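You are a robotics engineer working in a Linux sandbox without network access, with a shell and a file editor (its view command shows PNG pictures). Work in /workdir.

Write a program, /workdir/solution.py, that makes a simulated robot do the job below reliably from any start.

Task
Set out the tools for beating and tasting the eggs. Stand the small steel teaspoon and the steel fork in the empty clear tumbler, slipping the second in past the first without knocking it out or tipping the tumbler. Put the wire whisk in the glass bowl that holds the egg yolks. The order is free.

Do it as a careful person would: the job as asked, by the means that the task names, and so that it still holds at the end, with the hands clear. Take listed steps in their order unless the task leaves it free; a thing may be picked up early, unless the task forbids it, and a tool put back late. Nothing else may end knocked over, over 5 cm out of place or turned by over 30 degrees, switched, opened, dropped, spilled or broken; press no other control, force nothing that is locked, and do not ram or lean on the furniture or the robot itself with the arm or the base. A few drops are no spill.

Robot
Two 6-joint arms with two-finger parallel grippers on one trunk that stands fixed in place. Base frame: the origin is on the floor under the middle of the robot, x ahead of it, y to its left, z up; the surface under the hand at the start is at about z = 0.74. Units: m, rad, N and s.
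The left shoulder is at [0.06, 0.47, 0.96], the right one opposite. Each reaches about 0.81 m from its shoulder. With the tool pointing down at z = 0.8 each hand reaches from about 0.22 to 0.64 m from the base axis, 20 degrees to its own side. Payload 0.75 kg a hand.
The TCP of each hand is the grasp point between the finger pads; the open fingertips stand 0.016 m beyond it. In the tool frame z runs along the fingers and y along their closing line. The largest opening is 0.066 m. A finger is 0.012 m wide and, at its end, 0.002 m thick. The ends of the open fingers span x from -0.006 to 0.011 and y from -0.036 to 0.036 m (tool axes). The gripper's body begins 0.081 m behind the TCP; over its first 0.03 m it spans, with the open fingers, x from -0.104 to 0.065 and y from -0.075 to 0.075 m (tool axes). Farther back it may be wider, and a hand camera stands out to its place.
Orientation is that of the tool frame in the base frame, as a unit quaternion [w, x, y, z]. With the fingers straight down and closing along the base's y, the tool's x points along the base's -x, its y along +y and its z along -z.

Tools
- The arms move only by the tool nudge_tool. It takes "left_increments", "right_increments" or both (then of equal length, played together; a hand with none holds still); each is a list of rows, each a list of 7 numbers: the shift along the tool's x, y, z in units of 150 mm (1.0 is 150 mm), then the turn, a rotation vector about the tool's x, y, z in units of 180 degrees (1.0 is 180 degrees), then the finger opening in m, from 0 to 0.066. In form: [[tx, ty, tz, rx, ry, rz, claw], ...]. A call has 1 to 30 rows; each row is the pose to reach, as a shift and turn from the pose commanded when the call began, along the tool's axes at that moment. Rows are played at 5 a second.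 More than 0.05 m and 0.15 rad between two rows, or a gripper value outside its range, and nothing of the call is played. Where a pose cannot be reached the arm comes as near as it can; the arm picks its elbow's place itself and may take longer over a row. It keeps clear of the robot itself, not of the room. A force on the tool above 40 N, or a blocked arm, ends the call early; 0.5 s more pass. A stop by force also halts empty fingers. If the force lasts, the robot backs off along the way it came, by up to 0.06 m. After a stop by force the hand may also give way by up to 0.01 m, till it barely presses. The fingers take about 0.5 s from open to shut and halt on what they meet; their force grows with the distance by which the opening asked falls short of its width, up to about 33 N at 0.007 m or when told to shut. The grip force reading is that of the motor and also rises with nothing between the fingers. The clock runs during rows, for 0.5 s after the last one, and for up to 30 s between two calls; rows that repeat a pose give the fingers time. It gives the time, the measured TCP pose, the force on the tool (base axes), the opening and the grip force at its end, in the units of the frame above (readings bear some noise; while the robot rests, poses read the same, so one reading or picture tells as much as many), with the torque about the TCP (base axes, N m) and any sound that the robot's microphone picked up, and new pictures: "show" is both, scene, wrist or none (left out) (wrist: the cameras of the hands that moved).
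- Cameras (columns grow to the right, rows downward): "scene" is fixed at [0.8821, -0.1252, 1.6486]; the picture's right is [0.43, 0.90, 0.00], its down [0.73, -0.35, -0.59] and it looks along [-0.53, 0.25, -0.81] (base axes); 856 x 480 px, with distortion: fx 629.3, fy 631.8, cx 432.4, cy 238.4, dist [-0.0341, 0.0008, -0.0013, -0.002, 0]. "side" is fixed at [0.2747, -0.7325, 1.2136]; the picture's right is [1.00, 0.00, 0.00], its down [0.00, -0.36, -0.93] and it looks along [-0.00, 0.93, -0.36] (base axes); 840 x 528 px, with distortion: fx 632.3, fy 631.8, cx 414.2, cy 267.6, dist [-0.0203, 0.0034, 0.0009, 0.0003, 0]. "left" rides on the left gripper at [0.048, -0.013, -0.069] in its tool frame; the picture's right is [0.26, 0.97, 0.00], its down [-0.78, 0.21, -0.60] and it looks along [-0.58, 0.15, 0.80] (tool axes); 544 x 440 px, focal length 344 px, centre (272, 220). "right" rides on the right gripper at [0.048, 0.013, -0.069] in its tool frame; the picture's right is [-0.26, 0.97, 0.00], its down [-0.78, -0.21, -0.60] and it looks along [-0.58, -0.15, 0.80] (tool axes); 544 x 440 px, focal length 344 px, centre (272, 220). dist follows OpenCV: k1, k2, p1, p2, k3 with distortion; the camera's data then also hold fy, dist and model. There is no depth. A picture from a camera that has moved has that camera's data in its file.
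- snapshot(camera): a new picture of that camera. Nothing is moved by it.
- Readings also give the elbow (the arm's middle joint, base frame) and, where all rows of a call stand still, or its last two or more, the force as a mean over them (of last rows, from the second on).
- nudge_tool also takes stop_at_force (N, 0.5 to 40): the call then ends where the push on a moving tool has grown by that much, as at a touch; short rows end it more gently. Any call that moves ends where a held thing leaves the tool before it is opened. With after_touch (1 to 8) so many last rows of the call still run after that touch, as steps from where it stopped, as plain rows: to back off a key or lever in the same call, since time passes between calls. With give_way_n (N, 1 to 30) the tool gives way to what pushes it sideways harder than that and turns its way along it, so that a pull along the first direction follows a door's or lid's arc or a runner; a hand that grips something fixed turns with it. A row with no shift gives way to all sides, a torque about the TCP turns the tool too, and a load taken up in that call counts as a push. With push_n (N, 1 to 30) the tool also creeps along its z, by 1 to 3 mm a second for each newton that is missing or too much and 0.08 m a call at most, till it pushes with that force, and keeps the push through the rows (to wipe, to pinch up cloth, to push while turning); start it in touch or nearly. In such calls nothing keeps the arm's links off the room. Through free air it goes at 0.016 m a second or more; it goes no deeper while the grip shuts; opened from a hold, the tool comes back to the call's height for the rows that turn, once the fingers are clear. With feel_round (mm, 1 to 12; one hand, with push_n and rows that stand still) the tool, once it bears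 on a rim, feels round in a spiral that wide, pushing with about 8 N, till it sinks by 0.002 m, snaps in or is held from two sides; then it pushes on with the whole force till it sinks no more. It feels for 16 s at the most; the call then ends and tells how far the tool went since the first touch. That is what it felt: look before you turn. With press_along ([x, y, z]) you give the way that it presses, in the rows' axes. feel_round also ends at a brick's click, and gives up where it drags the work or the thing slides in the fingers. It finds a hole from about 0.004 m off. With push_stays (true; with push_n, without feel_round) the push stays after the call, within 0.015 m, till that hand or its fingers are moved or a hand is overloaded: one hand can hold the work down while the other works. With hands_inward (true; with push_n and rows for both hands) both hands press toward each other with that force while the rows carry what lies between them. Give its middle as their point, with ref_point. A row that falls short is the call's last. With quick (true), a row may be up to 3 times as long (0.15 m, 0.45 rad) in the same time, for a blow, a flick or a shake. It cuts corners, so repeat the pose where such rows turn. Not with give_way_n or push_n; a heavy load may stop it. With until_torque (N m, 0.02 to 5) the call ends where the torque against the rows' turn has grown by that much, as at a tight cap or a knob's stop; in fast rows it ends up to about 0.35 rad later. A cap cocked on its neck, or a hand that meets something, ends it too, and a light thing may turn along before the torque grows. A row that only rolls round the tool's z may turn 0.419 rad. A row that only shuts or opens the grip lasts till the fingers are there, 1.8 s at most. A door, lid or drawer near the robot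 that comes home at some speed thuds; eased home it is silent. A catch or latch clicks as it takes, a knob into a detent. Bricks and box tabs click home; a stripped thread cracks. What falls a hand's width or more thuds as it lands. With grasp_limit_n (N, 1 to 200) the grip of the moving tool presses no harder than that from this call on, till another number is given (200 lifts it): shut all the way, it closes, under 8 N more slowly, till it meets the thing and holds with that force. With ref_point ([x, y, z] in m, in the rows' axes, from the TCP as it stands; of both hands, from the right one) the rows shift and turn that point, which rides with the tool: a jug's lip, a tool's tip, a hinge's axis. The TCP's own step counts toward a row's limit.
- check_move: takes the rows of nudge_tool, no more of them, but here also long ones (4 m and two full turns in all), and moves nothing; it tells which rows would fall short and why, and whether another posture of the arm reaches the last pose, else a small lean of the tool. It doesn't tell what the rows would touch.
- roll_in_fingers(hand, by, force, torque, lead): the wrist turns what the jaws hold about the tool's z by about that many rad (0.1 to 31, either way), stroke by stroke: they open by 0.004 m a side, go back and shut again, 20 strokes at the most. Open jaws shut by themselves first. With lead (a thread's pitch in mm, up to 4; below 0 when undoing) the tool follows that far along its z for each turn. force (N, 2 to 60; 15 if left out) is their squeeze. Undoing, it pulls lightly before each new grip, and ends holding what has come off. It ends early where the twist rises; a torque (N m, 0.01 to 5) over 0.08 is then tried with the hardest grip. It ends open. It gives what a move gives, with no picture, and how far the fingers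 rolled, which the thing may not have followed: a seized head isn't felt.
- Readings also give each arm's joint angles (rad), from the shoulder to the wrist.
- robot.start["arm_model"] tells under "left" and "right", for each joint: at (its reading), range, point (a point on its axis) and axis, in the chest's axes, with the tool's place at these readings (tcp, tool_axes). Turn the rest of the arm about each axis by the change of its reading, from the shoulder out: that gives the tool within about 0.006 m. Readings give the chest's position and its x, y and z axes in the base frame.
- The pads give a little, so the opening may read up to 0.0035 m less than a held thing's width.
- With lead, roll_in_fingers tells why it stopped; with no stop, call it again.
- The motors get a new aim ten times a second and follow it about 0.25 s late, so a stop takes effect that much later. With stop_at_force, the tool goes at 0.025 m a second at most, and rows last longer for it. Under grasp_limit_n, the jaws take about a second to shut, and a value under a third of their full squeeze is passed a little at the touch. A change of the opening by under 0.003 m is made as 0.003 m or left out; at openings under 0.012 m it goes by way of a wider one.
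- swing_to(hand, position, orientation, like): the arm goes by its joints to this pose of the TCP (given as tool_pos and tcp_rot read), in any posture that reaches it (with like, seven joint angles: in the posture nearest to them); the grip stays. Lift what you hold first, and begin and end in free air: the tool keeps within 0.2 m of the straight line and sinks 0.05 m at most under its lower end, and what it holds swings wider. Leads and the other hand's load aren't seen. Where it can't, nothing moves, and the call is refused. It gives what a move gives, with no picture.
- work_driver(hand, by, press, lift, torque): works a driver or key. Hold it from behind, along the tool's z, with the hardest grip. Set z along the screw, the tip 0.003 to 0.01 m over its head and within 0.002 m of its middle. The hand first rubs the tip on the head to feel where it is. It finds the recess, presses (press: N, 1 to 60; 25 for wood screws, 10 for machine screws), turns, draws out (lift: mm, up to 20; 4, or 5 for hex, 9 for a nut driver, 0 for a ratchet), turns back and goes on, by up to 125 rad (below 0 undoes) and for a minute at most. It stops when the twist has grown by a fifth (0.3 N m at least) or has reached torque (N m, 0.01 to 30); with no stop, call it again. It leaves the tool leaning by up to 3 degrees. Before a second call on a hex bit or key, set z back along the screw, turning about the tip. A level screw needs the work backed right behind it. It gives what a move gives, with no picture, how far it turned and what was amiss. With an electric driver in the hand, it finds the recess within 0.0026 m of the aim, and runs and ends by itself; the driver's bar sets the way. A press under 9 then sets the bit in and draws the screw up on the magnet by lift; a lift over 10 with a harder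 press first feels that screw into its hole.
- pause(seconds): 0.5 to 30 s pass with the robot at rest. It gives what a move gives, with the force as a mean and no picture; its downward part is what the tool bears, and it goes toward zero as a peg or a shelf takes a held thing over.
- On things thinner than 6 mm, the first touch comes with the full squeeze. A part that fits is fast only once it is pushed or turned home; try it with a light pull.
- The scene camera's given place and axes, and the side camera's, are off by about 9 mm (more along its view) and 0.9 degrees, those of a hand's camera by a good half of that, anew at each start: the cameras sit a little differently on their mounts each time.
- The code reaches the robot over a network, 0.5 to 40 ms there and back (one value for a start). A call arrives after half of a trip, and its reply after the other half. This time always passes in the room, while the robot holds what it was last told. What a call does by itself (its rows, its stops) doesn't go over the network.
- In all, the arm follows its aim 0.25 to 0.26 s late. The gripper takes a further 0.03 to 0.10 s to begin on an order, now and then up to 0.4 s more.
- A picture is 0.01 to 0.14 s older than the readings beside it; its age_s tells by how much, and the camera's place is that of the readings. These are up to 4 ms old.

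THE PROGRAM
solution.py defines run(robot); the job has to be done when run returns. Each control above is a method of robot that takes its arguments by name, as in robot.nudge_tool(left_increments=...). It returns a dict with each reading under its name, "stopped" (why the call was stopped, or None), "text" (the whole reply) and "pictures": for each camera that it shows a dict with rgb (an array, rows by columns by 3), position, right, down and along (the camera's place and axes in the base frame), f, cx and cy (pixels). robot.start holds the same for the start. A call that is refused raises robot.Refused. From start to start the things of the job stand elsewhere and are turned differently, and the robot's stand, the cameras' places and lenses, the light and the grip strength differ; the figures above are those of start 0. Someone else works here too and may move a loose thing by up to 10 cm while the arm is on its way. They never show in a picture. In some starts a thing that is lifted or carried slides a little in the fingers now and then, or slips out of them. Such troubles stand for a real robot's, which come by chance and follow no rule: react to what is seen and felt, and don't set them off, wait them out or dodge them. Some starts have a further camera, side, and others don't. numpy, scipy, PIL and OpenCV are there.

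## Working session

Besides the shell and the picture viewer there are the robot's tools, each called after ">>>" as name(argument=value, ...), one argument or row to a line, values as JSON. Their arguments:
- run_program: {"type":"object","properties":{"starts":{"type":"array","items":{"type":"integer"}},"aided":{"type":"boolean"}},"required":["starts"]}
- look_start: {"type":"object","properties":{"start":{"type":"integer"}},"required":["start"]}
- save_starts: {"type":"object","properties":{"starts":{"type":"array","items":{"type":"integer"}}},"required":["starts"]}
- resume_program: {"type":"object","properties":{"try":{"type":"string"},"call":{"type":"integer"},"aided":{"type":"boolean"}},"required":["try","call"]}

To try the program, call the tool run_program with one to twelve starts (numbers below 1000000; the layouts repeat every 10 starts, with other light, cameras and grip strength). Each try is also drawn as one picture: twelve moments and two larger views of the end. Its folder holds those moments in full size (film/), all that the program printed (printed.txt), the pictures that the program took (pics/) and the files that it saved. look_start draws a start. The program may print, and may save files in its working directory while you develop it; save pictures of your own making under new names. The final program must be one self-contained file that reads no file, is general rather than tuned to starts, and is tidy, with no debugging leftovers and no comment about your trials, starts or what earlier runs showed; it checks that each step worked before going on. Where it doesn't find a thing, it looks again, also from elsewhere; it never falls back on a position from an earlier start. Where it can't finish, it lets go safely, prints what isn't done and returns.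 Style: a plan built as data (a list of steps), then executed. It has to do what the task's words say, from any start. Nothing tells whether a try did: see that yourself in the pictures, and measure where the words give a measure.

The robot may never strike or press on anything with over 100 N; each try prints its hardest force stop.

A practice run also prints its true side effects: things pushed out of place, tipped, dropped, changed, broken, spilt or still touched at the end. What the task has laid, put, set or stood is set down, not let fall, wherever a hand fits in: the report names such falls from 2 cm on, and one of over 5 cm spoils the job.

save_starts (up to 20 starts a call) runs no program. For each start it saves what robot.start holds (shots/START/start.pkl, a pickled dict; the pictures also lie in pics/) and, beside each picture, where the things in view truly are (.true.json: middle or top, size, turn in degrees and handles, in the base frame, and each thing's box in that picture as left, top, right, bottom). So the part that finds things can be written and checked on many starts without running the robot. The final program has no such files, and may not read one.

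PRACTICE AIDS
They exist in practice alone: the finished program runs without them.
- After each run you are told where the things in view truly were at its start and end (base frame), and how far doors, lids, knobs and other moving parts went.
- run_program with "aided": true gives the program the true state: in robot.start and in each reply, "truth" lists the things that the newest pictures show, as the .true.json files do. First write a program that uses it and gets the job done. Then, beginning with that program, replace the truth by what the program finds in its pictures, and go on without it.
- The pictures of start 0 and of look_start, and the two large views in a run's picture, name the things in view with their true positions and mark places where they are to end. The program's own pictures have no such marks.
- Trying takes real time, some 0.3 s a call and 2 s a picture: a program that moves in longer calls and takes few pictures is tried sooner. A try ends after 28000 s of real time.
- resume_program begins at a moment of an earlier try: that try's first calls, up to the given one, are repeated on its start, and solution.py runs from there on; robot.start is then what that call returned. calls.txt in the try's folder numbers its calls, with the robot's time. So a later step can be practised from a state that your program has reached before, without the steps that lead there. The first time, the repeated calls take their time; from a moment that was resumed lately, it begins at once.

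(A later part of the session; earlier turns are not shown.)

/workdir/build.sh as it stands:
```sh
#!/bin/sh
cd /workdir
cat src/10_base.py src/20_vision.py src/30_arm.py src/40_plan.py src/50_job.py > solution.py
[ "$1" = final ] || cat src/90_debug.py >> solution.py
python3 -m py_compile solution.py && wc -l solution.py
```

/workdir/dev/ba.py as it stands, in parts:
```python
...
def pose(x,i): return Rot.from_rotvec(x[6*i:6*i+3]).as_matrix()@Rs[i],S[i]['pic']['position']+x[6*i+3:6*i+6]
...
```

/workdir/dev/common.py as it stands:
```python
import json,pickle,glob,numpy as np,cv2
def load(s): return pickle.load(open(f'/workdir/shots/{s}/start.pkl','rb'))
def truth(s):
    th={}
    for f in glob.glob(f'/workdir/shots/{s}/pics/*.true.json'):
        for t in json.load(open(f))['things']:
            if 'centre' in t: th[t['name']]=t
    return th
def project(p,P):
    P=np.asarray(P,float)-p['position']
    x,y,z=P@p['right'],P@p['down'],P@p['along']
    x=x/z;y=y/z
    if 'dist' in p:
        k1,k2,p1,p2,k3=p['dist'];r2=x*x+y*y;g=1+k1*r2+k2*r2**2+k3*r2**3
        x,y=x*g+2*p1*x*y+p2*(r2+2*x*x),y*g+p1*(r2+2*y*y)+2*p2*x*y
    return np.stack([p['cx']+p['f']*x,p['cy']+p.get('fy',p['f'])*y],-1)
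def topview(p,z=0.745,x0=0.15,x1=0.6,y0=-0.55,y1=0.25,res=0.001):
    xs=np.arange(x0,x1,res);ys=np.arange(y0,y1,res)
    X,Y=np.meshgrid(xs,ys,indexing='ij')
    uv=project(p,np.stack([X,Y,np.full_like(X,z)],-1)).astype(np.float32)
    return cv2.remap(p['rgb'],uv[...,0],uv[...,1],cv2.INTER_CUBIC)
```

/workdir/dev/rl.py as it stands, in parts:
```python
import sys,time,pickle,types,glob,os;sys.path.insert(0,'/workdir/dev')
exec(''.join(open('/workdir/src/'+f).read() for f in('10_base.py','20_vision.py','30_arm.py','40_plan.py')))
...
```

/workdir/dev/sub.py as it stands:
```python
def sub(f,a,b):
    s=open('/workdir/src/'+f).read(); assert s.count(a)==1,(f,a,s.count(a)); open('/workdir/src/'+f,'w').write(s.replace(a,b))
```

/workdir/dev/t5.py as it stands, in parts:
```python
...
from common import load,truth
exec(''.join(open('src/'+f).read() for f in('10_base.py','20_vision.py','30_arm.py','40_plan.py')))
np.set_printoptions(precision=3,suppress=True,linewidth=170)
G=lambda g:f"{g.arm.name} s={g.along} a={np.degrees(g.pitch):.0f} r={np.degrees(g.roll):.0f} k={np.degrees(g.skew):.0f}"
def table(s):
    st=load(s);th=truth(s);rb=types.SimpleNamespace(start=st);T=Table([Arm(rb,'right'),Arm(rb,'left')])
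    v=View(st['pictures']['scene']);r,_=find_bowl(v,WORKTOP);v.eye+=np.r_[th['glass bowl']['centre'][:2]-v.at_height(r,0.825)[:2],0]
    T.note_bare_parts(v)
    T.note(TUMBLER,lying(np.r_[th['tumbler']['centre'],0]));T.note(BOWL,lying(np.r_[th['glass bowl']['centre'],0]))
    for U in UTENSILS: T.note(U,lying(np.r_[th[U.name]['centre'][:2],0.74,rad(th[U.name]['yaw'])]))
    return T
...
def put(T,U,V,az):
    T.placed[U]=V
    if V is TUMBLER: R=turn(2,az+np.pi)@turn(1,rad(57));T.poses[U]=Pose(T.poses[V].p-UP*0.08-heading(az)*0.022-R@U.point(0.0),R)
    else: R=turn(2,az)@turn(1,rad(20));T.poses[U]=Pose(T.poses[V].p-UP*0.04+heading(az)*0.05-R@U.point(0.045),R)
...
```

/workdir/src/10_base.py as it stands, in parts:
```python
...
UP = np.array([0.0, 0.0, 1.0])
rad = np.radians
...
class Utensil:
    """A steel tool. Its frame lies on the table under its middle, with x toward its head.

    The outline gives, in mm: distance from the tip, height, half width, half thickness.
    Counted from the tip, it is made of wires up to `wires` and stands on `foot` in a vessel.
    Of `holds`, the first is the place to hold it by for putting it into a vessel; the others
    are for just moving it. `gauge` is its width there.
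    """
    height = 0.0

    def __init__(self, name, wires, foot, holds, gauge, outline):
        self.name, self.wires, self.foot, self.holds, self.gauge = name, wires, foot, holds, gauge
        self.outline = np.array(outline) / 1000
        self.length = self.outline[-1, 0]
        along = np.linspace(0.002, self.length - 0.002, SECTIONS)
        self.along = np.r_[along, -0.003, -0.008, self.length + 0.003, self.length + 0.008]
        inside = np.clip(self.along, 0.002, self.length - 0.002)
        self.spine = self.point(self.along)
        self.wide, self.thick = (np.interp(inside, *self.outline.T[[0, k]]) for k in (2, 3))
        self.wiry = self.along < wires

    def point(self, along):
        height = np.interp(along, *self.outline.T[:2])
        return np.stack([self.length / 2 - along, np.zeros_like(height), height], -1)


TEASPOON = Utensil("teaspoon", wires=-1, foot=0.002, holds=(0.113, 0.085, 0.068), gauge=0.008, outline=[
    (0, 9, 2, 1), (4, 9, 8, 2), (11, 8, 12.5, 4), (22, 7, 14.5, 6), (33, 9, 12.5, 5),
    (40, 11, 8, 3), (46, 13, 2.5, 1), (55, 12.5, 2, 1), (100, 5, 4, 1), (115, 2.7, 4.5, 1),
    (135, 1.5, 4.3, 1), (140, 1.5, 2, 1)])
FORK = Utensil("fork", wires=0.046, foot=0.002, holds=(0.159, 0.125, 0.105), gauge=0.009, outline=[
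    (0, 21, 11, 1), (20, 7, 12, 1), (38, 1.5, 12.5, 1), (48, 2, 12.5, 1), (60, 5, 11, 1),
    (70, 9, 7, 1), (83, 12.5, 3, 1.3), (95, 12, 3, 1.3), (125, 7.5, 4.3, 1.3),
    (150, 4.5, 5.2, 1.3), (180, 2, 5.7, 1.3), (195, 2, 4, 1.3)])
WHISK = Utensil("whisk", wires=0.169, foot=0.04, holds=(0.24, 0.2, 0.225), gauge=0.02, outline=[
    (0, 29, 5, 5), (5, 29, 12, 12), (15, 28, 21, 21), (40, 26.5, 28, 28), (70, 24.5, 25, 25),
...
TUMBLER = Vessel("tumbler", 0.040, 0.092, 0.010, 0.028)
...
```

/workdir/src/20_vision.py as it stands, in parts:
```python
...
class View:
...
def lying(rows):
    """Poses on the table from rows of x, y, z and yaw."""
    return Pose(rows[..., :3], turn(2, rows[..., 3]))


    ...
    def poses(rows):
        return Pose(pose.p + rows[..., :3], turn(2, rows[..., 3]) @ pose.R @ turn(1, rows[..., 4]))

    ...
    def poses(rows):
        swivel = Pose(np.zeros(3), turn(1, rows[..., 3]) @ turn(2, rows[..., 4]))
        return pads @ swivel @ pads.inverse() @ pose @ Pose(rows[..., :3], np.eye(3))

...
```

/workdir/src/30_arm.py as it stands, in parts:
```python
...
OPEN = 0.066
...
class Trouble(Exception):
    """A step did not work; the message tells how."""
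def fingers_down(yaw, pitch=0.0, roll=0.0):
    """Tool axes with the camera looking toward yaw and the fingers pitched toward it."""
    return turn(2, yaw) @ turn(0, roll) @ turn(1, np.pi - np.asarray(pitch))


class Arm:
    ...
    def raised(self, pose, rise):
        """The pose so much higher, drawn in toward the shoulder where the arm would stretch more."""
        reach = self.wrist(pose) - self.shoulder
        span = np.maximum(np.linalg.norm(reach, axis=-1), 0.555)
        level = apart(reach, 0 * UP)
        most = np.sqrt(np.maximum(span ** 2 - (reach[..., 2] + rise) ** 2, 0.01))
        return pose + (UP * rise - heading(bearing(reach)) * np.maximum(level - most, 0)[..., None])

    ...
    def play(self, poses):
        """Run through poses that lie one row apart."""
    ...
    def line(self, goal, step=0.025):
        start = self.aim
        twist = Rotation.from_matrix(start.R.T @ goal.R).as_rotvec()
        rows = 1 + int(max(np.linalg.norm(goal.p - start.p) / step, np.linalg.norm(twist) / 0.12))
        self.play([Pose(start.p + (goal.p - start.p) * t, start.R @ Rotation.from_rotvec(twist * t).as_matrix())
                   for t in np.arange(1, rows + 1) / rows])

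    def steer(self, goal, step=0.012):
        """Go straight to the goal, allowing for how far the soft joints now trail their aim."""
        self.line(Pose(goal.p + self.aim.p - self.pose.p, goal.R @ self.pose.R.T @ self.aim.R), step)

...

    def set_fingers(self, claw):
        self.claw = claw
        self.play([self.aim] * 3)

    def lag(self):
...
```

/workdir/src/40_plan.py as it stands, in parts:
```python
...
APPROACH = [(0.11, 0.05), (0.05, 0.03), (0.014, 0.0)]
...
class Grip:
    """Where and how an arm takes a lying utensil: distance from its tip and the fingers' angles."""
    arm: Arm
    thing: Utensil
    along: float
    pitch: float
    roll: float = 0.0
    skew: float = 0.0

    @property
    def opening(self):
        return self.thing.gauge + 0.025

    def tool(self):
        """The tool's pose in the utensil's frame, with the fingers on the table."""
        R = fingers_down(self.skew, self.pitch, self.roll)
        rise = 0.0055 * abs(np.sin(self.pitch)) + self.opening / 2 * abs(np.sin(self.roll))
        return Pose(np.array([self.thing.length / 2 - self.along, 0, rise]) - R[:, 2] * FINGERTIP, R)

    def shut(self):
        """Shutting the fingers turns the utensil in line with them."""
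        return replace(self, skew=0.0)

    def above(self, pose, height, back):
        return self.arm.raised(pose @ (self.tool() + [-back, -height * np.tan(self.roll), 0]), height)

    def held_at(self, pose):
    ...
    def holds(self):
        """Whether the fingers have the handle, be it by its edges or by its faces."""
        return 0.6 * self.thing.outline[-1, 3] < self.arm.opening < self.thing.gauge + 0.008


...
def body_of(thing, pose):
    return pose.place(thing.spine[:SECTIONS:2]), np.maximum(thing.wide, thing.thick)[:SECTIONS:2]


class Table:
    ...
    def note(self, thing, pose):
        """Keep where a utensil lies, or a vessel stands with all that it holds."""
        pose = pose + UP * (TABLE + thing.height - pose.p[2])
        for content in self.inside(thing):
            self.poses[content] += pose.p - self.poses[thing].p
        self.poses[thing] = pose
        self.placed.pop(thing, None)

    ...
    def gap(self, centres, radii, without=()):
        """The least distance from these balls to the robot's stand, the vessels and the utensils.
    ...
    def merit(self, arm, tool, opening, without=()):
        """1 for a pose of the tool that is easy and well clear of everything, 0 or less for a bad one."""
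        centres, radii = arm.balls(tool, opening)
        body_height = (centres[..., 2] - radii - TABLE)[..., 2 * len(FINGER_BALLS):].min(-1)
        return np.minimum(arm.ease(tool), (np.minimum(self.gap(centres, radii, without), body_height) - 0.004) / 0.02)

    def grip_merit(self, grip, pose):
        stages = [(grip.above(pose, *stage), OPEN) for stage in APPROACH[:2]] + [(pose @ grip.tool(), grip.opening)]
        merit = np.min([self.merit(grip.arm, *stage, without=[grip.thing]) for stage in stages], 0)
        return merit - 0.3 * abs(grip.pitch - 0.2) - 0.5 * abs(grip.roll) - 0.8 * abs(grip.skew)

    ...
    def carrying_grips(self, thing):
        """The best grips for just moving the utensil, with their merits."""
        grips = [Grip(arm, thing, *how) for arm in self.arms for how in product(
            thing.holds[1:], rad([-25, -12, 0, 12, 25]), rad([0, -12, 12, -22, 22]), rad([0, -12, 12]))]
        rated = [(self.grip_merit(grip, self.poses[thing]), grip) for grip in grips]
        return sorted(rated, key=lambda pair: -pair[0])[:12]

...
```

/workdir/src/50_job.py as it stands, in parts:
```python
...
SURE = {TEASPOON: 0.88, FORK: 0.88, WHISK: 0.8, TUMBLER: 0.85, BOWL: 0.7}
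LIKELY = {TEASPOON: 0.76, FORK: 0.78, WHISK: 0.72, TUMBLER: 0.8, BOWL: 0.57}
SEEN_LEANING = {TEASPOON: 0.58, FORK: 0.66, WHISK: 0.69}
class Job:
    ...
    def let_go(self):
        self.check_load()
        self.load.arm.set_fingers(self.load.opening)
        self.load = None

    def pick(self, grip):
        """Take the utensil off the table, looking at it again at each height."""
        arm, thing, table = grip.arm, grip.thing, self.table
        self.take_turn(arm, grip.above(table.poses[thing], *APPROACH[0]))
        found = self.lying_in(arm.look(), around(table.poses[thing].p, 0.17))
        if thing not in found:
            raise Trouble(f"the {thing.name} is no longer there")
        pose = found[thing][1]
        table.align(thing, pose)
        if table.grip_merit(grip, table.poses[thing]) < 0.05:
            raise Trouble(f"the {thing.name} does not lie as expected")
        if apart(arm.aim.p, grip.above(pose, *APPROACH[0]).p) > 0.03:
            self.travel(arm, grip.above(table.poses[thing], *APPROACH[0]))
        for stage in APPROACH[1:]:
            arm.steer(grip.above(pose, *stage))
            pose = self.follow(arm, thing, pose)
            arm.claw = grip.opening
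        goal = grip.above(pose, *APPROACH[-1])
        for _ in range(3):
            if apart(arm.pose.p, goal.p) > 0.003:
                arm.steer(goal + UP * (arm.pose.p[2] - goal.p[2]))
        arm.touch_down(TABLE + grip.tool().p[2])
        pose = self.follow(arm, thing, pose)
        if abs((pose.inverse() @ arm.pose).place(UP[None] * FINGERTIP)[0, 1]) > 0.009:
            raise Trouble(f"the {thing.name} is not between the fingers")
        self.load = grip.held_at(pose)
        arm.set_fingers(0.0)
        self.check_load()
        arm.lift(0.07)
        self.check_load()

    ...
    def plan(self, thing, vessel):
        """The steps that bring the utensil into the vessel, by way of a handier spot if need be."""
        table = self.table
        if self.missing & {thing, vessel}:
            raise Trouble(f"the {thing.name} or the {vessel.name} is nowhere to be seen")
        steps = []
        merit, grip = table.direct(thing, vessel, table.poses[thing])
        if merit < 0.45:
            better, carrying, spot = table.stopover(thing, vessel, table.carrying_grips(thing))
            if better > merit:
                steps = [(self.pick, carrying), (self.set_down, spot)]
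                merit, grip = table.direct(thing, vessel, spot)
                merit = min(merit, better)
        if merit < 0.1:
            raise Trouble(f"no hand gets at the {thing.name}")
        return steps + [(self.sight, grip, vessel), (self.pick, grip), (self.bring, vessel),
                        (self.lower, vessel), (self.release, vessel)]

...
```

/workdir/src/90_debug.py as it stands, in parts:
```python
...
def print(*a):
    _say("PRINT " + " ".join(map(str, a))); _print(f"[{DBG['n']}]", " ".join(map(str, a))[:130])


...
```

```bash
cd /workdir; export OMP_NUM_THREADS=1; cat > dev/t6.py <<'E'
import sys;sys.path.insert(0,'/workdir/dev')
from t5 import *
C=[(0,TEASPOON,0.333,0.104,95),(2,TEASPOON,0.381,-0.122,103),(5,FORK,0.418,-0.17,-171),(7,TEASPOON,0.344,0.016,-109),(8,TEASPOON,0.382,0.005,169),(4,TEASPOON,0.32,0.043,-134),(8,TEASPOON,0.34,-0.015,167)]
for s,U,x,y,a in C:
    T=table(s)
    if U is FORK: put(T,TEASPOON,TUMBLER,rad(20))
    T.note(U,lying(np.array([x,y,0.74,rad(a)])));pose=T.poses[U]
    def best(holds,pitches,rolls,skews,narrow):
        out=[]
        for g in (Grip(arm,U,*how) for arm in T.arms for how in product(holds,rad(pitches),rad(rolls),rad(skews))):
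            stages=[(g.above(pose,*APPROACH[0]),OPEN),(g.above(pose,*APPROACH[1]),g.opening if narrow else OPEN),(pose@g.tool(),g.opening)]
            ms=[float(T.merit(g.arm,*st,without=[U])) for st in stages]
            out.append((min(ms)-0.3*abs(g.pitch-0.2)-0.5*abs(g.roll)-0.8*abs(g.skew),np.round(ms,2),G(g)))
        m,ms,g=max(out,key=lambda o:o[0]);return f'{m:.2f} {ms} {g}'
    P=[-25,-12,0,12,25];R=[0,-12,12,-22,22];K=[0,-12,12]
    print(s,U.name,'gap',T.gap(*body_of(U,pose),[U]).round(3))
    print('   now   ',best(U.holds[1:],P,R,K,0))
    print('   narrow',best(U.holds[1:],P,R,K,1))
    print('   more  ',best(U.holds+(U.length-0.012,U.holds[2]-0.013),[-40,-25,-12,0,12,25,40],R,K,1))
E
python3 dev/t6.py
```

```text
0 teaspoon gap 0.022
   now    -0.13 [0.55 0.35 0.45] left s=0.068 a=-12 r=-22 k=12
   narrow -0.04 [0.55 0.93 0.45] left s=0.068 a=-12 r=-22 k=12
   more   0.25 [1.   0.87 0.57] right s=0.128 a=40 r=0 k=-12
2 teaspoon gap 0.012
   now    -0.36 [ 1.    1.   -0.17] right s=0.085 a=12 r=22 k=0
   narrow -0.36 [ 1.    1.   -0.17] right s=0.085 a=12 r=22 k=0
   more   0.20 [1.   1.   0.39] right s=0.128 a=12 r=22 k=0
5 fork gap 0.014
   now    -0.18 [0.17 1.   0.08] right s=0.105 a=0 r=22 k=0
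   narrow -0.18 [0.17 1.   0.08] right s=0.105 a=0 r=22 k=0
   more   0.19 [0.58 1.   0.71] right s=0.183 a=-25 r=22 k=0
7 teaspoon gap 0.01
   now    -0.78 [ 0.96 -0.36 -0.4 ] right s=0.068 a=-25 r=-22 k=0
   narrow -0.78 [ 0.96  0.26 -0.4 ] right s=0.068 a=-25 r=-22 k=0
   more   0.47 [1.   1.   0.79] left s=0.128 a=40 r=0 k=-12
8 teaspoon gap 0.01
   now    -0.68 [ 1.   -0.36 -0.18] right s=0.068 a=-12 r=-22 k=0
   narrow -0.42 [ 1.    0.33 -0.04] right s=0.068 a=-25 r=-22 k=0
   more   0.02 [1.   0.51 0.4 ] right s=0.05500000000000001 a=-25 r=-22 k=0
4 teaspoon gap 0.029
   now    0.46 [1.   0.86 0.71] left s=0.068 a=0 r=22 k=0
   narrow 0.58 [1. 1. 1.] left s=0.068 a=0 r=22 k=12
   more   0.78 [1.   0.94 0.95] left s=0.05500000000000001 a=0 r=12 k=0
8 teaspoon gap 0.039
   now    0.81 [1. 1. 1.] right s=0.068 a=12 r=-22 k=0
   narrow 0.84 [1. 1. 1.] right s=0.068 a=0 r=-12 k=0
   more   0.84 [1. 1. 1.] right s=0.068 a=0 r=-12 k=0
```

```bash
cd /workdir; export OMP_NUM_THREADS=1; python3 - <<'E'
import sys; sys.path.insert(0,'/workdir/dev')
from sub import sub
sub('10_base.py','''    Of `holds`, the first is the place to hold it by for putting it into a vessel; the others
    are for just moving it. `gauge` is its width there.
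''','''    Of `holds`, the first is the place to hold it by for putting it into a vessel; the others
    are for just moving it, the best first. `gauge` is the width of its handle.
''')
sub('10_base.py','holds=(0.113, 0.085, 0.068), gauge=0.008, outline=[','gauge=0.008,\n                   holds=(0.113, 0.068, 0.085, 0.056, 0.113, 0.128), outline=[')
sub('10_base.py','holds=(0.159, 0.125, 0.105), gauge=0.009, outline=[','gauge=0.009,\n               holds=(0.159, 0.105, 0.125, 0.092, 0.159, 0.182), outline=[')
sub('10_base.py','holds=(0.24, 0.2, 0.225), gauge=0.02, outline=[','gauge=0.02, holds=(0.24, 0.2, 0.225), outline=[')
sub('10_base.py','wires, foot, holds, gauge, outline):','wires, foot, gauge, holds, outline):')
sub('10_base.py','self.name, self.wires, self.foot, self.holds, self.gauge = name, wires, foot, holds, gauge','self.name, self.wires, self.foot, self.gauge, self.holds = name, wires, foot, gauge, holds')
sub('40_plan.py','''        grips = [Grip(arm, thing, *how) for arm in self.arms for how in product(
            thing.holds[1:], rad([-25, -12, 0, 12, 25]), rad([0, -12, 12, -22, 22]), rad([0, -12, 12]))]
        rated = [(self.grip_merit(grip, self.poses[thing]), grip) for grip in grips]
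        return sorted(rated, key=lambda pair: -pair[0])[:12]''','''        holds = thing.holds[1:]
        grips = [Grip(arm, thing, *how) for arm in self.arms for how in product(
            holds, rad([-40, -25, -12, 0, 12, 25, 40]), rad([0, -12, 12, -22, 22]), rad([0, -12, 12]))]
        rated = [(self.grip_merit(grip, self.poses[thing]) - 0.04 * holds.index(grip.along), grip) for grip in grips]
        return sorted(rated, key=lambda pair: -pair[0])[:20]''')
sub('40_plan.py','''        stages = [(grip.above(pose, *stage), OPEN) for stage in APPROACH[:2]] + [(pose @ grip.tool(), grip.opening)]
''','''        stages = [(grip.above(pose, *APPROACH[0]), OPEN), (grip.above(pose, *APPROACH[1]), grip.opening),
                  (pose @ grip.tool(), grip.opening)]
''')
sub('40_plan.py','''    def tool(self):
        """The tool's pose in the utensil's frame, with the fingers on the table."""
        R = fingers_down(self.skew, self.pitch, self.roll)
        rise = 0.0055 * abs(np.sin(self.pitch)) + self.opening / 2 * abs(np.sin(self.roll))
''','''    @property
    def sink(self):
        """How far a rolled hand comes down as its lower finger shuts along the table."""
        return (self.opening - self.thing.gauge) / 2 * abs(np.sin(self.roll))

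    def tool(self):
        """The tool's pose in the utensil's frame, with the open fingers on the table."""
        R = fingers_down(self.skew, self.pitch, self.roll)
        rise = 0.0055 * abs(np.sin(self.pitch)) + self.opening / 2 * abs(np.sin(self.roll))
''')
sub('50_job.py','''        if table.grip_merit(grip, table.poses[thing]) < 0.05:''','''        if table.grip_merit(grip, table.poses[thing]) < -table.whim:''')
sub('50_job.py','''        for stage in APPROACH[1:]:
            arm.steer(''','''        if table.merit(arm, grip.above(pose, *APPROACH[1]), OPEN, [thing]) < 0.8:
            arm.set_fingers(grip.opening)
        for stage in APPROACH[1:]:
            arm.steer(''')
sub('50_job.py','''        arm.set_fingers(0.0)
''','''        arm.aim += UP * -grip.sink
''') if False else None
sub('50_job.py','''        arm.set_fingers(0.0)
''','''        arm.set_fingers(0.0, grip.sink)
''')
sub('30_arm.py','''    def set_fingers(self, claw):
        self.claw = claw
        self.play([self.aim] * 3)
''','''    def set_fingers(self, claw, sink=0.0):
        if sink:
            self.line(self.aim + UP * -sink)
        self.claw = claw
        self.play([self.aim] * 3)
''')
sub('50_job.py','''        self.load.arm.set_fingers(self.load.opening)
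        self.load = None

    def pick''','''        self.load.arm.set_fingers(self.load.opening, -self.load.sink)
        self.load = None

    def pick''')
sub('50_job.py','''        if merit < 0.1:
            raise Trouble(f"no hand''','''        if merit < 0.1 - table.whim:
            raise Trouble(f"no hand''')
E
grep -n "set_fingers\|touch_down" src/50_job.py
```

```text
162:        self.load.arm.set_fingers(self.load.opening, -self.load.sink)
179:            arm.set_fingers(grip.opening)
188:        arm.touch_down(TABLE + grip.tool().p[2])
193:        arm.set_fingers(0.0, grip.sink)
205:        arm.touch_down(tool.p[2])
284:        arm.set_fingers(OPEN)
315:            self.load.arm.set_fingers(self.load.opening)
```

```bash
cd /workdir; export OMP_NUM_THREADS=1; python3 - <<'E'
import sys; sys.path.insert(0,'/workdir/dev')
from sub import sub
sub('50_job.py','self.load.arm.set_fingers(self.load.opening, -self.load.sink)','self.load.arm.set_fingers(self.load.opening)')
sub('40_plan.py','''        return self.arm.raised(pose @ (self.tool() + [-back, -height * np.tan(self.roll), 0]), height)''',
'''        return self.arm.raised(pose @ (self.tool() + [-back, -2 * back * np.tan(self.roll), 0]), height)''')
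E
./build.sh; cat dev/runs.txt; cd dev; time python3 e1.py $(cat runs.txt)
```

```text
1523 solution.py
017_start2 017_start3 017_start5 018_start4 018_start6 018_start7 018_start8 018_start9
teaspoon 85 found 75 scores [0.61 0.78 0.81 0.85]
  missed [('start8', 26, np.float32(1.0)), ('start8', 162, np.float32(1.0)), ('start8', 177, np.float32(1.0)), ('start9', 105, np.float32(1.0)), ('start9', 332, np.float32(1.0)), ('start9', 360, np.float32(1.0)), ('start9', 387, np.float32(1.0)), ('start9', 396, np.float32(1.0)), ('start9', 405, np.float32(1.0)), ('start9', 411, np.float32(1.0))]
  false [('start4', 19, np.float32(1.0), np.float64(0.85)), ('start4', 25, np.float32(1.0), np.float64(0.91)), ('start4', 32, np.float32(0.0), np.float64(0.64)), ('start4', 208, np.float32(0.0), np.float64(0.61)), ('start4', 224, np.float32(0.38), np.float64(0.64)), ('start7', 17, np.float32(1.0), np.float64(0.81)), ('start7', 21, np.float32(1.0), np.float64(0.87)), ('start7', 23, np.float32(1.0), np.float64(0.85)), ('start8', 26, np.float32(1.0), np.float64(0.84)), ('start8', 80, np.float32(1.0), np.float64(0.68)), ('start8', 83, np.float32(0.19), np.float64(0.72)), ('start8', 162, np.float32(1.0), np.float64(0.79)), ('start8', 177, np.float32(1.0), np.float64(0.85)), ('start9', 31, np.float32(1.0), np.float64(0.87)), ('start9', 105, np.float32(1.0), np.float64(0.69)), ('start9', 124, np.float32(1.0), np.float64(0.78)), ('start9', 129, np.float32(0.38), np.float64(0.69)), ('start9', 291, np.float32(0.0), np.float64(0.65)), ('start9', 310, np.float32(0.44), np.float64(0.71)), ('start9', 312, np.float32(1.0), np.float64(0.74)), ('start9', 319, np.float32(0.0), np.float64(0.64)), ('start9', 332, np.float32(1.0), np.float64(0.83)), ('start9', 337, np.float32(0.44), np.float64(0.68)), ('start9',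 339, np.float32(1.0), np.float64(0.76)), ('start9', 341, np.float32(0.0), np.float64(0.66)), ('start9', 360, np.float32(1.0), np.float64(0.81)), ('start9', 365, np.float32(0.45), np.float64(0.73)), ('start9', 367, np.float32(1.0), np.float64(0.79)), ('start9', 369, np.float32(0.0), np.float64(0.72)), ('start9', 377, np.float32(0.59), np.float64(0.66)), ('start9', 385, np.float32(0.44), np.float64(0.75)), ('start9', 387, np.float32(1.0), np.float64(0.86)), ('start9', 394, np.float32(0.47), np.float64(0.75)), ('start9', 396, np.float32(1.0), np.float64(0.83)), ('start9', 403, np.float32(0.56), np.float64(0.64)), ('start9', 405, np.float32(1.0), np.float64(0.83)), ('start9', 407, np.float32(0.0), np.float64(0.65)), ('start9', 411, np.float32(1.0), np.float64(0.84))]
fork 51 found 51 scores [0.67 0.82 0.89 0.93]
  missed []
  false [('start2', 48, np.float32(0.34), np.float64(0.68)), ('start2', 50, np.float32(0.22), np.float64(0.66)), ('start2', 103, np.float32(0.47), np.float64(0.73)), ('start2', 105, np.float32(0.25), np.float64(0.65)), ('start3', 96, np.float32(1.0), np.float64(0.76)), ('start5', 20, np.float32(0.0), np.float64(0.69)), ('start5', 22, np.float32(0.0), np.float64(0.71)), ('start5', 76, np.float32(0.0), np.float64(0.68)), ('start4', 28, np.float32(0.86), np.float64(0.81)), ('start4', 30, np.float32(1.0), np.float64(0.84)), ('start6', 11, np.float32(0.48), np.float64(0.66)), ('start6', 56, np.float32(0.0), np.float64(0.65)), ('start7', 17, np.float32(1.0), np.float64(0.78)), ('start7', 21, np.float32(1.0), np.float64(0.65)), ('start8', 42, np.float32(1.0), np.float64(0.87)), ('start9', 31, np.float32(1.0), np.float64(0.69)), ('start9', 49, np.float32(1.0), np.float64(0.79)), ('start9', 124, np.float32(1.0), np.float64(0.72))]
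whisk 51 found 49 scores [0.   0.71 0.77 0.81]
  missed [('start7', 17, np.float32(0.97)), ('start7', 35, np.float32(1.0))]
  false [('start5', 197, np.float32(0.0), np.float64(0.71)), ('start7', 21, np.float32(1.0), np.float64(0.65)), ('start8', 6, np.float32(0.0), np.float64(0.64)), ('start8', 8, np.float32(1.0), np.float64(0.64)), ('start9', 17, np.float32(0.97), np.float64(0.64)), ('start9', 29, np.float32(0.69), np.float64(0.72)), ('start9', 42, np.float32(0.0), np.float64(0.61)), ('start9', 51, np.float32(0.66), np.float64(0.69)), ('start9', 122, np.float32(0.71), np.float64(0.73))]
real	3m29.792s
user	6m42.522s
sys	0m2.219s
```

```bash
cd /workdir; sed -i 's/LIKELY = {TEASPOON: 0.76, FORK: 0.78, WHISK: 0.72/LIKELY = {TEASPOON: 0.76, FORK: 0.78, WHISK: 0.7/' src/50_job.py; ./build.sh; python3 -m pyflakes solution.py 2>/dev/null | head
```

```text
1523 solution.py
```

>>> run_program(
  starts=[4,7,8,9,0,1],
  aided=true,
)

```text
start 4: the program ran to its end; ended at 334 s after 236 calls; force stops 0; side effects: none; picture: runs/019_start4/film.png
truly, at the start (base frame, m): teaspoon middle [0.295, -0.004, 0.747], turned -136.0 degrees; tumbler top [0.41, 0.031, 0.752], turned 86.0 degrees; fork middle [0.319, -0.126, 0.751], turned 13.0 degrees; whisk middle [0.32, -0.31, 0.766], turned -19.0 degrees; glass bowl middle [0.583, 0.271, 0.783], turned 0.0 degrees; tumbler middle [0.41, 0.031, 0.786], turned 86.0 degrees; clean paper towel middle [0.378, 0.255, 0.74], its own corners [[0.264, 0.14, 0.74], [0.492, 0.14, 0.74], [0.492, 0.37, 0.74], [0.264, 0.37, 0.74]], 100% lying open; stained paper towel middle [0.358, 0.288, 0.741], its own corners [[0.233, 0.173, 0.74], [0.483, 0.175, 0.741], [0.482, 0.403, 0.74], [0.23, 0.401, 0.74]],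 100% lying open; piece of mozzarella middle [0.594, 0.025, 0.754], turned 167.0 degrees; egg yolk middle [0.557, 0.26, 0.749]; piece of mozzarella middle [0.573, -0.041, 0.754], turned 114.0 degrees; basil leaf middle [0.604, -0.059, 0.752], turned 140.0 degrees; egg yolk middle [0.599, 0.272, 0.749]; piece of mozzarella middle [0.634, -0.023, 0.754], turned 160.0 degrees; piece of mozzarella middle [0.659, 0.041, 0.754], turned 3.0 degrees; margherita pizza middle [0.64, -0.025, 0.75], turned 40.0 degrees
truly, at the end (base frame, m): teaspoon middle [0.432, 0.049, 0.816], turned 164.0 degrees; tumbler top [0.41, 0.031, 0.752], turned 86.0 degrees; fork middle [0.416, 0.062, 0.831], turned -103.0 degrees; whisk middle [0.535, 0.273, 0.826], turned -2.0 degrees; glass bowl middle [0.587, 0.272, 0.783], turned -2.0 degrees; cast-iron skillet middle [0.36, 0.62, 0.783], turned 73.0 degrees; bacon rasher middle [0.318, 0.55, 0.765]; bacon rasher middle [0.33, 0.507, 0.764]; bacon rasher middle [0.347, 0.586, 0.765]; bacon rasher middle [0.4, 0.525, 0.765]; round wooden board middle [0.345, 0.558, 0.748], turned 20.0 degrees; bacon rasher middle [0.361, 0.625, 0.764]; cling film middle [0.537, 0.461, 0.817], turned -7.0 degrees; basting brush middle [0.639, 0.493, 0.837], turned -11.0 degrees; sauce tub middle [0.571, 0.457, 0.785], turned -7.0 degrees; stained paper towel middle [0.358, 0.288, 0.741], its own corners [[0.233, 0.173, 0.74], [0.483, 0.175, 0.741], [0.482, 0.403, 0.74], [0.23, 0.401, 0.74]], 100% lying open
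[122] fork: the fork is no longer there
END calls=236 t=334 cpu=38

start 7: the program ran to its end; ended at 380 s after 240 calls; force stops 0; side effects: none; picture: runs/019_start7/film.png
truly, at the start (base frame, m): teaspoon middle [0.407, -0.016, 0.747], turned -109.0 degrees; tumbler top [0.297, 0.044, 0.752], turned -36.0 degrees; fork middle [0.357, -0.136, 0.751], turned -12.0 degrees; whisk middle [0.36, -0.22, 0.767], turned 0.0 degrees; glass bowl middle [0.583, 0.271, 0.783], turned 0.0 degrees; tumbler middle [0.297, 0.044, 0.786], turned -36.0 degrees; clean paper towel middle [0.378, 0.255, 0.74], its own corners [[0.264, 0.14, 0.74], [0.492, 0.14, 0.74], [0.492, 0.37, 0.74], [0.264, 0.37, 0.74]], 100% lying open; stained paper towel middle [0.358, 0.288, 0.741], its own corners [[0.233, 0.173, 0.74], [0.483, 0.175, 0.741], [0.482, 0.403, 0.74], [0.23, 0.401, 0.74]], 100% lying open; piece of mozzarella middle [0.594, 0.025, 0.754], turned 167.0 degrees; egg yolk middle [0.557, 0.26, 0.749]; piece of mozzarella middle [0.573, -0.041, 0.754], turned 114.0 degrees; piece of mozzarella middle [0.62, -0.091, 0.754], turned 71.0 degrees; basil leaf middle [0.604, -0.059, 0.752], turned 140.0 degrees; egg yolk middle [0.599, 0.272, 0.749]; piece of mozzarella middle [0.634, -0.023, 0.754], turned 160.0 degrees; piece of mozzarella middle [0.659, 0.041, 0.754], turned 3.0 degrees
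truly, at the end (base frame, m): teaspoon middle [0.308, 0.065, 0.812], turned -171.0 degrees; tumbler top [0.297, 0.044, 0.752], turned -36.0 degrees; fork middle [0.275, 0.066, 0.831], turned -50.0 degrees; whisk middle [0.53, 0.254, 0.815], turned 18.0 degrees; glass bowl middle [0.583, 0.271, 0.783], turned 0.0 degrees; cast-iron skillet middle [0.36, 0.62, 0.783], turned 73.0 degrees; bacon rasher middle [0.318, 0.55, 0.765]; bacon rasher middle [0.33, 0.507, 0.764]; bacon rasher middle [0.347, 0.586, 0.765]; bacon rasher middle [0.4, 0.525, 0.765]; round wooden board middle [0.345, 0.558, 0.748], turned 20.0 degrees; bacon rasher middle [0.361, 0.625, 0.764]; cling film middle [0.537, 0.461, 0.817], turned -7.0 degrees; basting brush middle [0.639, 0.493, 0.837], turned -11.0 degrees; sauce tub middle [0.571, 0.457, 0.785], turned -7.0 degrees; stained paper towel middle [0.358, 0.288, 0.741], its own corners [[0.233, 0.173, 0.74], [0.483, 0.175, 0.741], [0.482, 0.403, 0.74], [0.23, 0.401, 0.74]], 100% lying open
[85] fork: it is not clear what the tumbler holds
[130] whisk: the whisk does not lie as expected
[155] whisk: the right hand did not meet the table where it should
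[161] whisk: the right hand did not meet the table where it should
[167] whisk: the right hand did not meet the table where it should
[174] whisk: the right hand did not meet the table where it should
[180] whisk: the right hand did not meet the table where it should
[186] whisk: the right hand did not meet the table where it should
[192] whisk: the right hand did not meet the table where it should
[195] whisk: the right arm was stopped: stopped in row 5 (right hand): the held thing left the tool; the commanded pose is now the measu
END calls=240 t=380 cpu=55

start 8: the program ran to its end; ended at 343 s after 221 calls; force stops 0; side effects: none; picture: runs/019_start8/film.png
truly, at the start (base frame, m): teaspoon middle [0.396, -0.049, 0.747], turned 169.0 degrees; tumbler top [0.417, 0.053, 0.752], turned 165.0 degrees; fork middle [0.44, -0.12, 0.751], turned 0.0 degrees; whisk middle [0.477, -0.342, 0.767], turned 89.0 degrees; glass bowl middle [0.633, 0.271, 0.783], turned 0.0 degrees; tumbler middle [0.417, 0.053, 0.786], turned 165.0 degrees; burnt crumb middle [0.306, 0.27, 0.743], turned 95.0 degrees; clean paper towel middle [0.428, 0.255, 0.74], its own corners [[0.314, 0.14, 0.74], [0.542, 0.14, 0.74], [0.542, 0.37, 0.74], [0.314, 0.37, 0.74]], 100% lying open; stained paper towel middle [0.408, 0.288, 0.741], its own corners [[0.283, 0.173, 0.74], [0.533, 0.175, 0.741], [0.532, 0.403, 0.74], [0.28, 0.401, 0.74]], 100% lying open
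truly, at the end (base frame, m): teaspoon middle [0.443, 0.047, 0.815], turned 116.0 degrees; tumbler top [0.417, 0.053, 0.752], turned 166.0 degrees; fork middle [0.436, 0.078, 0.831], turned -134.0 degrees; whisk middle [0.588, 0.264, 0.827], turned 2.0 degrees; glass bowl middle [0.64, 0.272, 0.783], turned -3.0 degrees; bacon rasher middle [0.368, 0.55, 0.765]; cast-iron skillet middle [0.41, 0.62, 0.783], turned 73.0 degrees; bacon rasher middle [0.38, 0.507, 0.764]; bacon rasher middle [0.397, 0.586, 0.765]; round wooden board middle [0.395, 0.558, 0.748], turned 20.0 degrees; bacon rasher middle [0.45, 0.525, 0.765]; bacon rasher middle [0.411, 0.625, 0.764]; cling film middle [0.587, 0.461, 0.817], turned -7.0 degrees; basting brush middle [0.689, 0.493, 0.837], turned -11.0 degrees; stained paper towel middle [0.408, 0.288, 0.741], its own corners [[0.283, 0.173, 0.74], [0.533, 0.175, 0.741], [0.532, 0.403, 0.74], [0.28, 0.401, 0.74]], 100% lying open; sauce tub middle [0.621, 0.457, 0.785], turned -7.0 degrees
[23] teaspoon: the teaspoon is no longer there
END calls=221 t=342 cpu=48

start 9: the program ran to its end; ended at 346 s after 243 calls; force stops 0; side effects: none; picture: runs/019_start9/film.png
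truly, at the start (base frame, m): teaspoon middle [0.277, 0.008, 0.747], turned 160.0 degrees; tumbler top [0.42, 0.05, 0.752], turned 0.0 degrees; fork middle [0.441, -0.133, 0.751], turned -88.0 degrees; whisk middle [0.306, -0.319, 0.767], turned -84.0 degrees; glass bowl middle [0.583, 0.271, 0.783], turned 0.0 degrees; tumbler middle [0.42, 0.05, 0.786], turned 0.0 degrees; clean paper towel middle [0.378, 0.255, 0.74], its own corners [[0.264, 0.14, 0.74], [0.492, 0.14, 0.74], [0.492, 0.37, 0.74], [0.264, 0.37, 0.74]], 100% lying open; stained paper towel middle [0.358, 0.288, 0.741], its own corners [[0.233, 0.173, 0.74], [0.483, 0.175, 0.741], [0.482, 0.403, 0.74], [0.23, 0.401, 0.74]], 100% lying open; egg yolk middle [0.557, 0.26, 0.749]; piece of mozzarella middle [0.594, 0.025, 0.754], turned 167.0 degrees; egg yolk middle [0.599, 0.272, 0.749]; piece of mozzarella middle [0.573, -0.041, 0.754], turned 114.0 degrees; cling film middle [0.537, 0.461, 0.817], turned -7.0 degrees; basil leaf middle [0.604, -0.059, 0.752], turned 140.0 degrees; piece of mozzarella middle [0.62, -0.091, 0.754], turned 71.0 degrees; piece of mozzarella middle [0.659, 0.041, 0.754], turned 3.0 degrees
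truly, at the end (base frame, m): teaspoon middle [0.444, 0.042, 0.813], turned -150.0 degrees; tumbler top [0.42, 0.05, 0.752], turned 0.0 degrees; fork middle [0.419, 0.017, 0.834], turned 105.0 degrees; whisk middle [0.537, 0.267, 0.827], turned 1.0 degrees; glass bowl middle [0.588, 0.271, 0.783], turned -1.0 degrees; cast-iron skillet middle [0.36, 0.62, 0.783], turned 73.0 degrees; bacon rasher middle [0.318, 0.55, 0.765]; bacon rasher middle [0.33, 0.507, 0.764]; bacon rasher middle [0.347, 0.586, 0.765]; bacon rasher middle [0.4, 0.525, 0.765]; round wooden board middle [0.345, 0.558, 0.748], turned 20.0 degrees; bacon rasher middle [0.361, 0.625, 0.764]; cling film middle [0.537, 0.461, 0.817], turned -7.0 degrees; basting brush middle [0.639, 0.493, 0.837], turned -11.0 degrees; sauce tub middle [0.571, 0.457, 0.785], turned -7.0 degrees; stained paper towel middle [0.358, 0.288, 0.741], its own corners [[0.233, 0.173, 0.74], [0.483, 0.175, 0.741], [0.482, 0.403, 0.74], [0.23, 0.401, 0.74]], 100% lying open
END calls=243 t=346 cpu=37

start 0: the program ran to its end; ended at 321 s after 195 calls; force stops 1, the hardest at 40 N; side effects: whisk was let fall 5 cm into its place; picture: runs/019_start0/film.png
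truly, at the start (base frame, m): teaspoon middle [0.325, 0.049, 0.747], turned 95.0 degrees; tumbler top [0.401, 0.081, 0.752], turned 4.0 degrees; fork middle [0.344, -0.087, 0.751], turned 12.0 degrees; whisk middle [0.36, -0.17, 0.767], turned 0.0 degrees; glass bowl middle [0.583, 0.321, 0.783], turned 0.0 degrees; tumbler middle [0.401, 0.081, 0.786], turned 4.0 degrees; burnt crumb middle [0.256, 0.32, 0.743], turned 95.0 degrees; clean paper towel middle [0.378, 0.305, 0.74], its own corners [[0.264, 0.19, 0.74], [0.492, 0.19, 0.74], [0.492, 0.42, 0.74], [0.264, 0.42, 0.74]], 100% lying open; stained paper towel middle [0.358, 0.338, 0.741], its own corners [[0.233, 0.223, 0.74], [0.483, 0.225, 0.741], [0.482, 0.453, 0.74], [0.23, 0.451, 0.74]], 100% lying open; piece of mozzarella middle [0.573, 0.009, 0.754], turned 114.0 degrees
truly, at the end (base frame, m): teaspoon middle [0.422, 0.101, 0.816], turned -85.0 degrees; tumbler top [0.401, 0.081, 0.752], turned 4.0 degrees; fork middle [0.431, 0.09, 0.83], turned -163.0 degrees; whisk middle [0.301, -0.158, 0.767], turned -86.0 degrees; glass bowl middle [0.583, 0.321, 0.783], turned 0.0 degrees; bacon rasher middle [0.33, 0.557, 0.764]; bacon rasher middle [0.318, 0.6, 0.765]; cast-iron skillet middle [0.36, 0.67, 0.783], turned 73.0 degrees; cling film middle [0.537, 0.511, 0.817], turned -7.0 degrees; bacon rasher middle [0.4, 0.575, 0.765]; bacon rasher middle [0.347, 0.636, 0.765]; round wooden board middle [0.345, 0.608, 0.748], turned 20.0 degrees; bacon rasher middle [0.361, 0.675, 0.764]; basting brush middle [0.639, 0.543, 0.837], turned -11.0 degrees; stained paper towel middle [0.358, 0.338, 0.741], its own corners [[0.233, 0.223, 0.74], [0.483, 0.225, 0.741], [0.482, 0.453, 0.74], [0.23, 0.451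, 0.74]], 100% lying open; sauce tub middle [0.571, 0.507, 0.785], turned -7.0 degrees
[11] teaspoon: the tumbler is no longer there
[152] whisk: the left arm was stopped: stopped in row 1 (left hand): the force on the tool passed its limit at 40 N (the readings are fr
[181] whisk: the left arm was stopped: stopped in row 4 (left hand): the held thing left the tool; the commanded pose is now the measure
END calls=195 t=321 cpu=31

start 1: the program ran to its end; ended at 291 s after 183 calls; force stops 0; side effects: none; picture: runs/019_start1/film.png
truly, at the start (base frame, m): teaspoon middle [0.4, -0.1, 0.747], turned 0.0 degrees; tumbler top [0.389, 0.024, 0.752], turned 137.0 degrees; fork middle [0.321, -0.182, 0.751], turned -177.0 degrees; whisk middle [0.396, -0.36, 0.767], turned -100.0 degrees; glass bowl middle [0.583, 0.221, 0.783], turned 0.0 degrees; tumbler middle [0.389, 0.024, 0.786], turned 137.0 degrees; clean paper towel middle [0.378, 0.205, 0.74], its own corners [[0.264, 0.09, 0.74], [0.492, 0.09, 0.74], [0.492, 0.32, 0.74], [0.264, 0.32, 0.74]], 100% lying open; stained paper towel middle [0.358, 0.238, 0.741], its own corners [[0.233, 0.123, 0.74], [0.483, 0.125, 0.741], [0.482, 0.353, 0.74], [0.23, 0.351, 0.74]], 100% lying open; egg yolk middle [0.557, 0.21, 0.749]; piece of mozzarella middle [0.594, -0.025, 0.754], turned 167.0 degrees; piece of mozzarella middle [0.573, -0.091, 0.754], turned 114.0 degrees; egg yolk middle [0.599, 0.222, 0.749]; cling film middle [0.537, 0.411, 0.817], turned -7.0 degrees; basil leaf middle [0.604, -0.109, 0.752], turned 140.0 degrees; piece of mozzarella middle [0.659, -0.009, 0.754], turned 3.0 degrees; piece of mozzarella middle [0.634, -0.073, 0.754], turned 160.0 degrees
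truly, at the end (base frame, m): teaspoon middle [0.411, 0.028, 0.812], turned 141.0 degrees; tumbler top [0.389, 0.024, 0.752], turned 137.0 degrees; fork middle [0.377, 0.055, 0.834], turned -82.0 degrees; whisk middle [0.535, 0.206, 0.829], turned 10.0 degrees; glass bowl middle [0.584, 0.222, 0.783], turned -1.0 degrees; cast-iron skillet middle [0.36, 0.57, 0.783], turned 73.0 degrees; bacon rasher middle [0.318, 0.5, 0.765]; bacon rasher middle [0.347, 0.536, 0.765]; bacon rasher middle [0.33, 0.457, 0.764]; bacon rasher middle [0.361, 0.575, 0.764]; bacon rasher middle [0.4, 0.475, 0.765]; round wooden board middle [0.345, 0.508, 0.748], turned 20.0 degrees; cling film middle [0.537, 0.411, 0.817], turned -7.0 degrees; basting brush middle [0.639, 0.443, 0.837], turned -11.0 degrees; sauce tub middle [0.571, 0.407, 0.785], turned -7.0 degrees; stained paper towel middle [0.358, 0.238, 0.741], its own corners [[0.233, 0.123, 0.74], [0.483, 0.125, 0.741], [0.482, 0.353, 0.74], [0.23, 0.351, 0.74]], 100% lying open
[48] teaspoon: the right arm was stopped: stopped in row 1 (right hand): the held thing left the tool; the commanded pose is now the me
[102] whisk: the whisk is no longer there
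END calls=183 t=291 cpu=38
```

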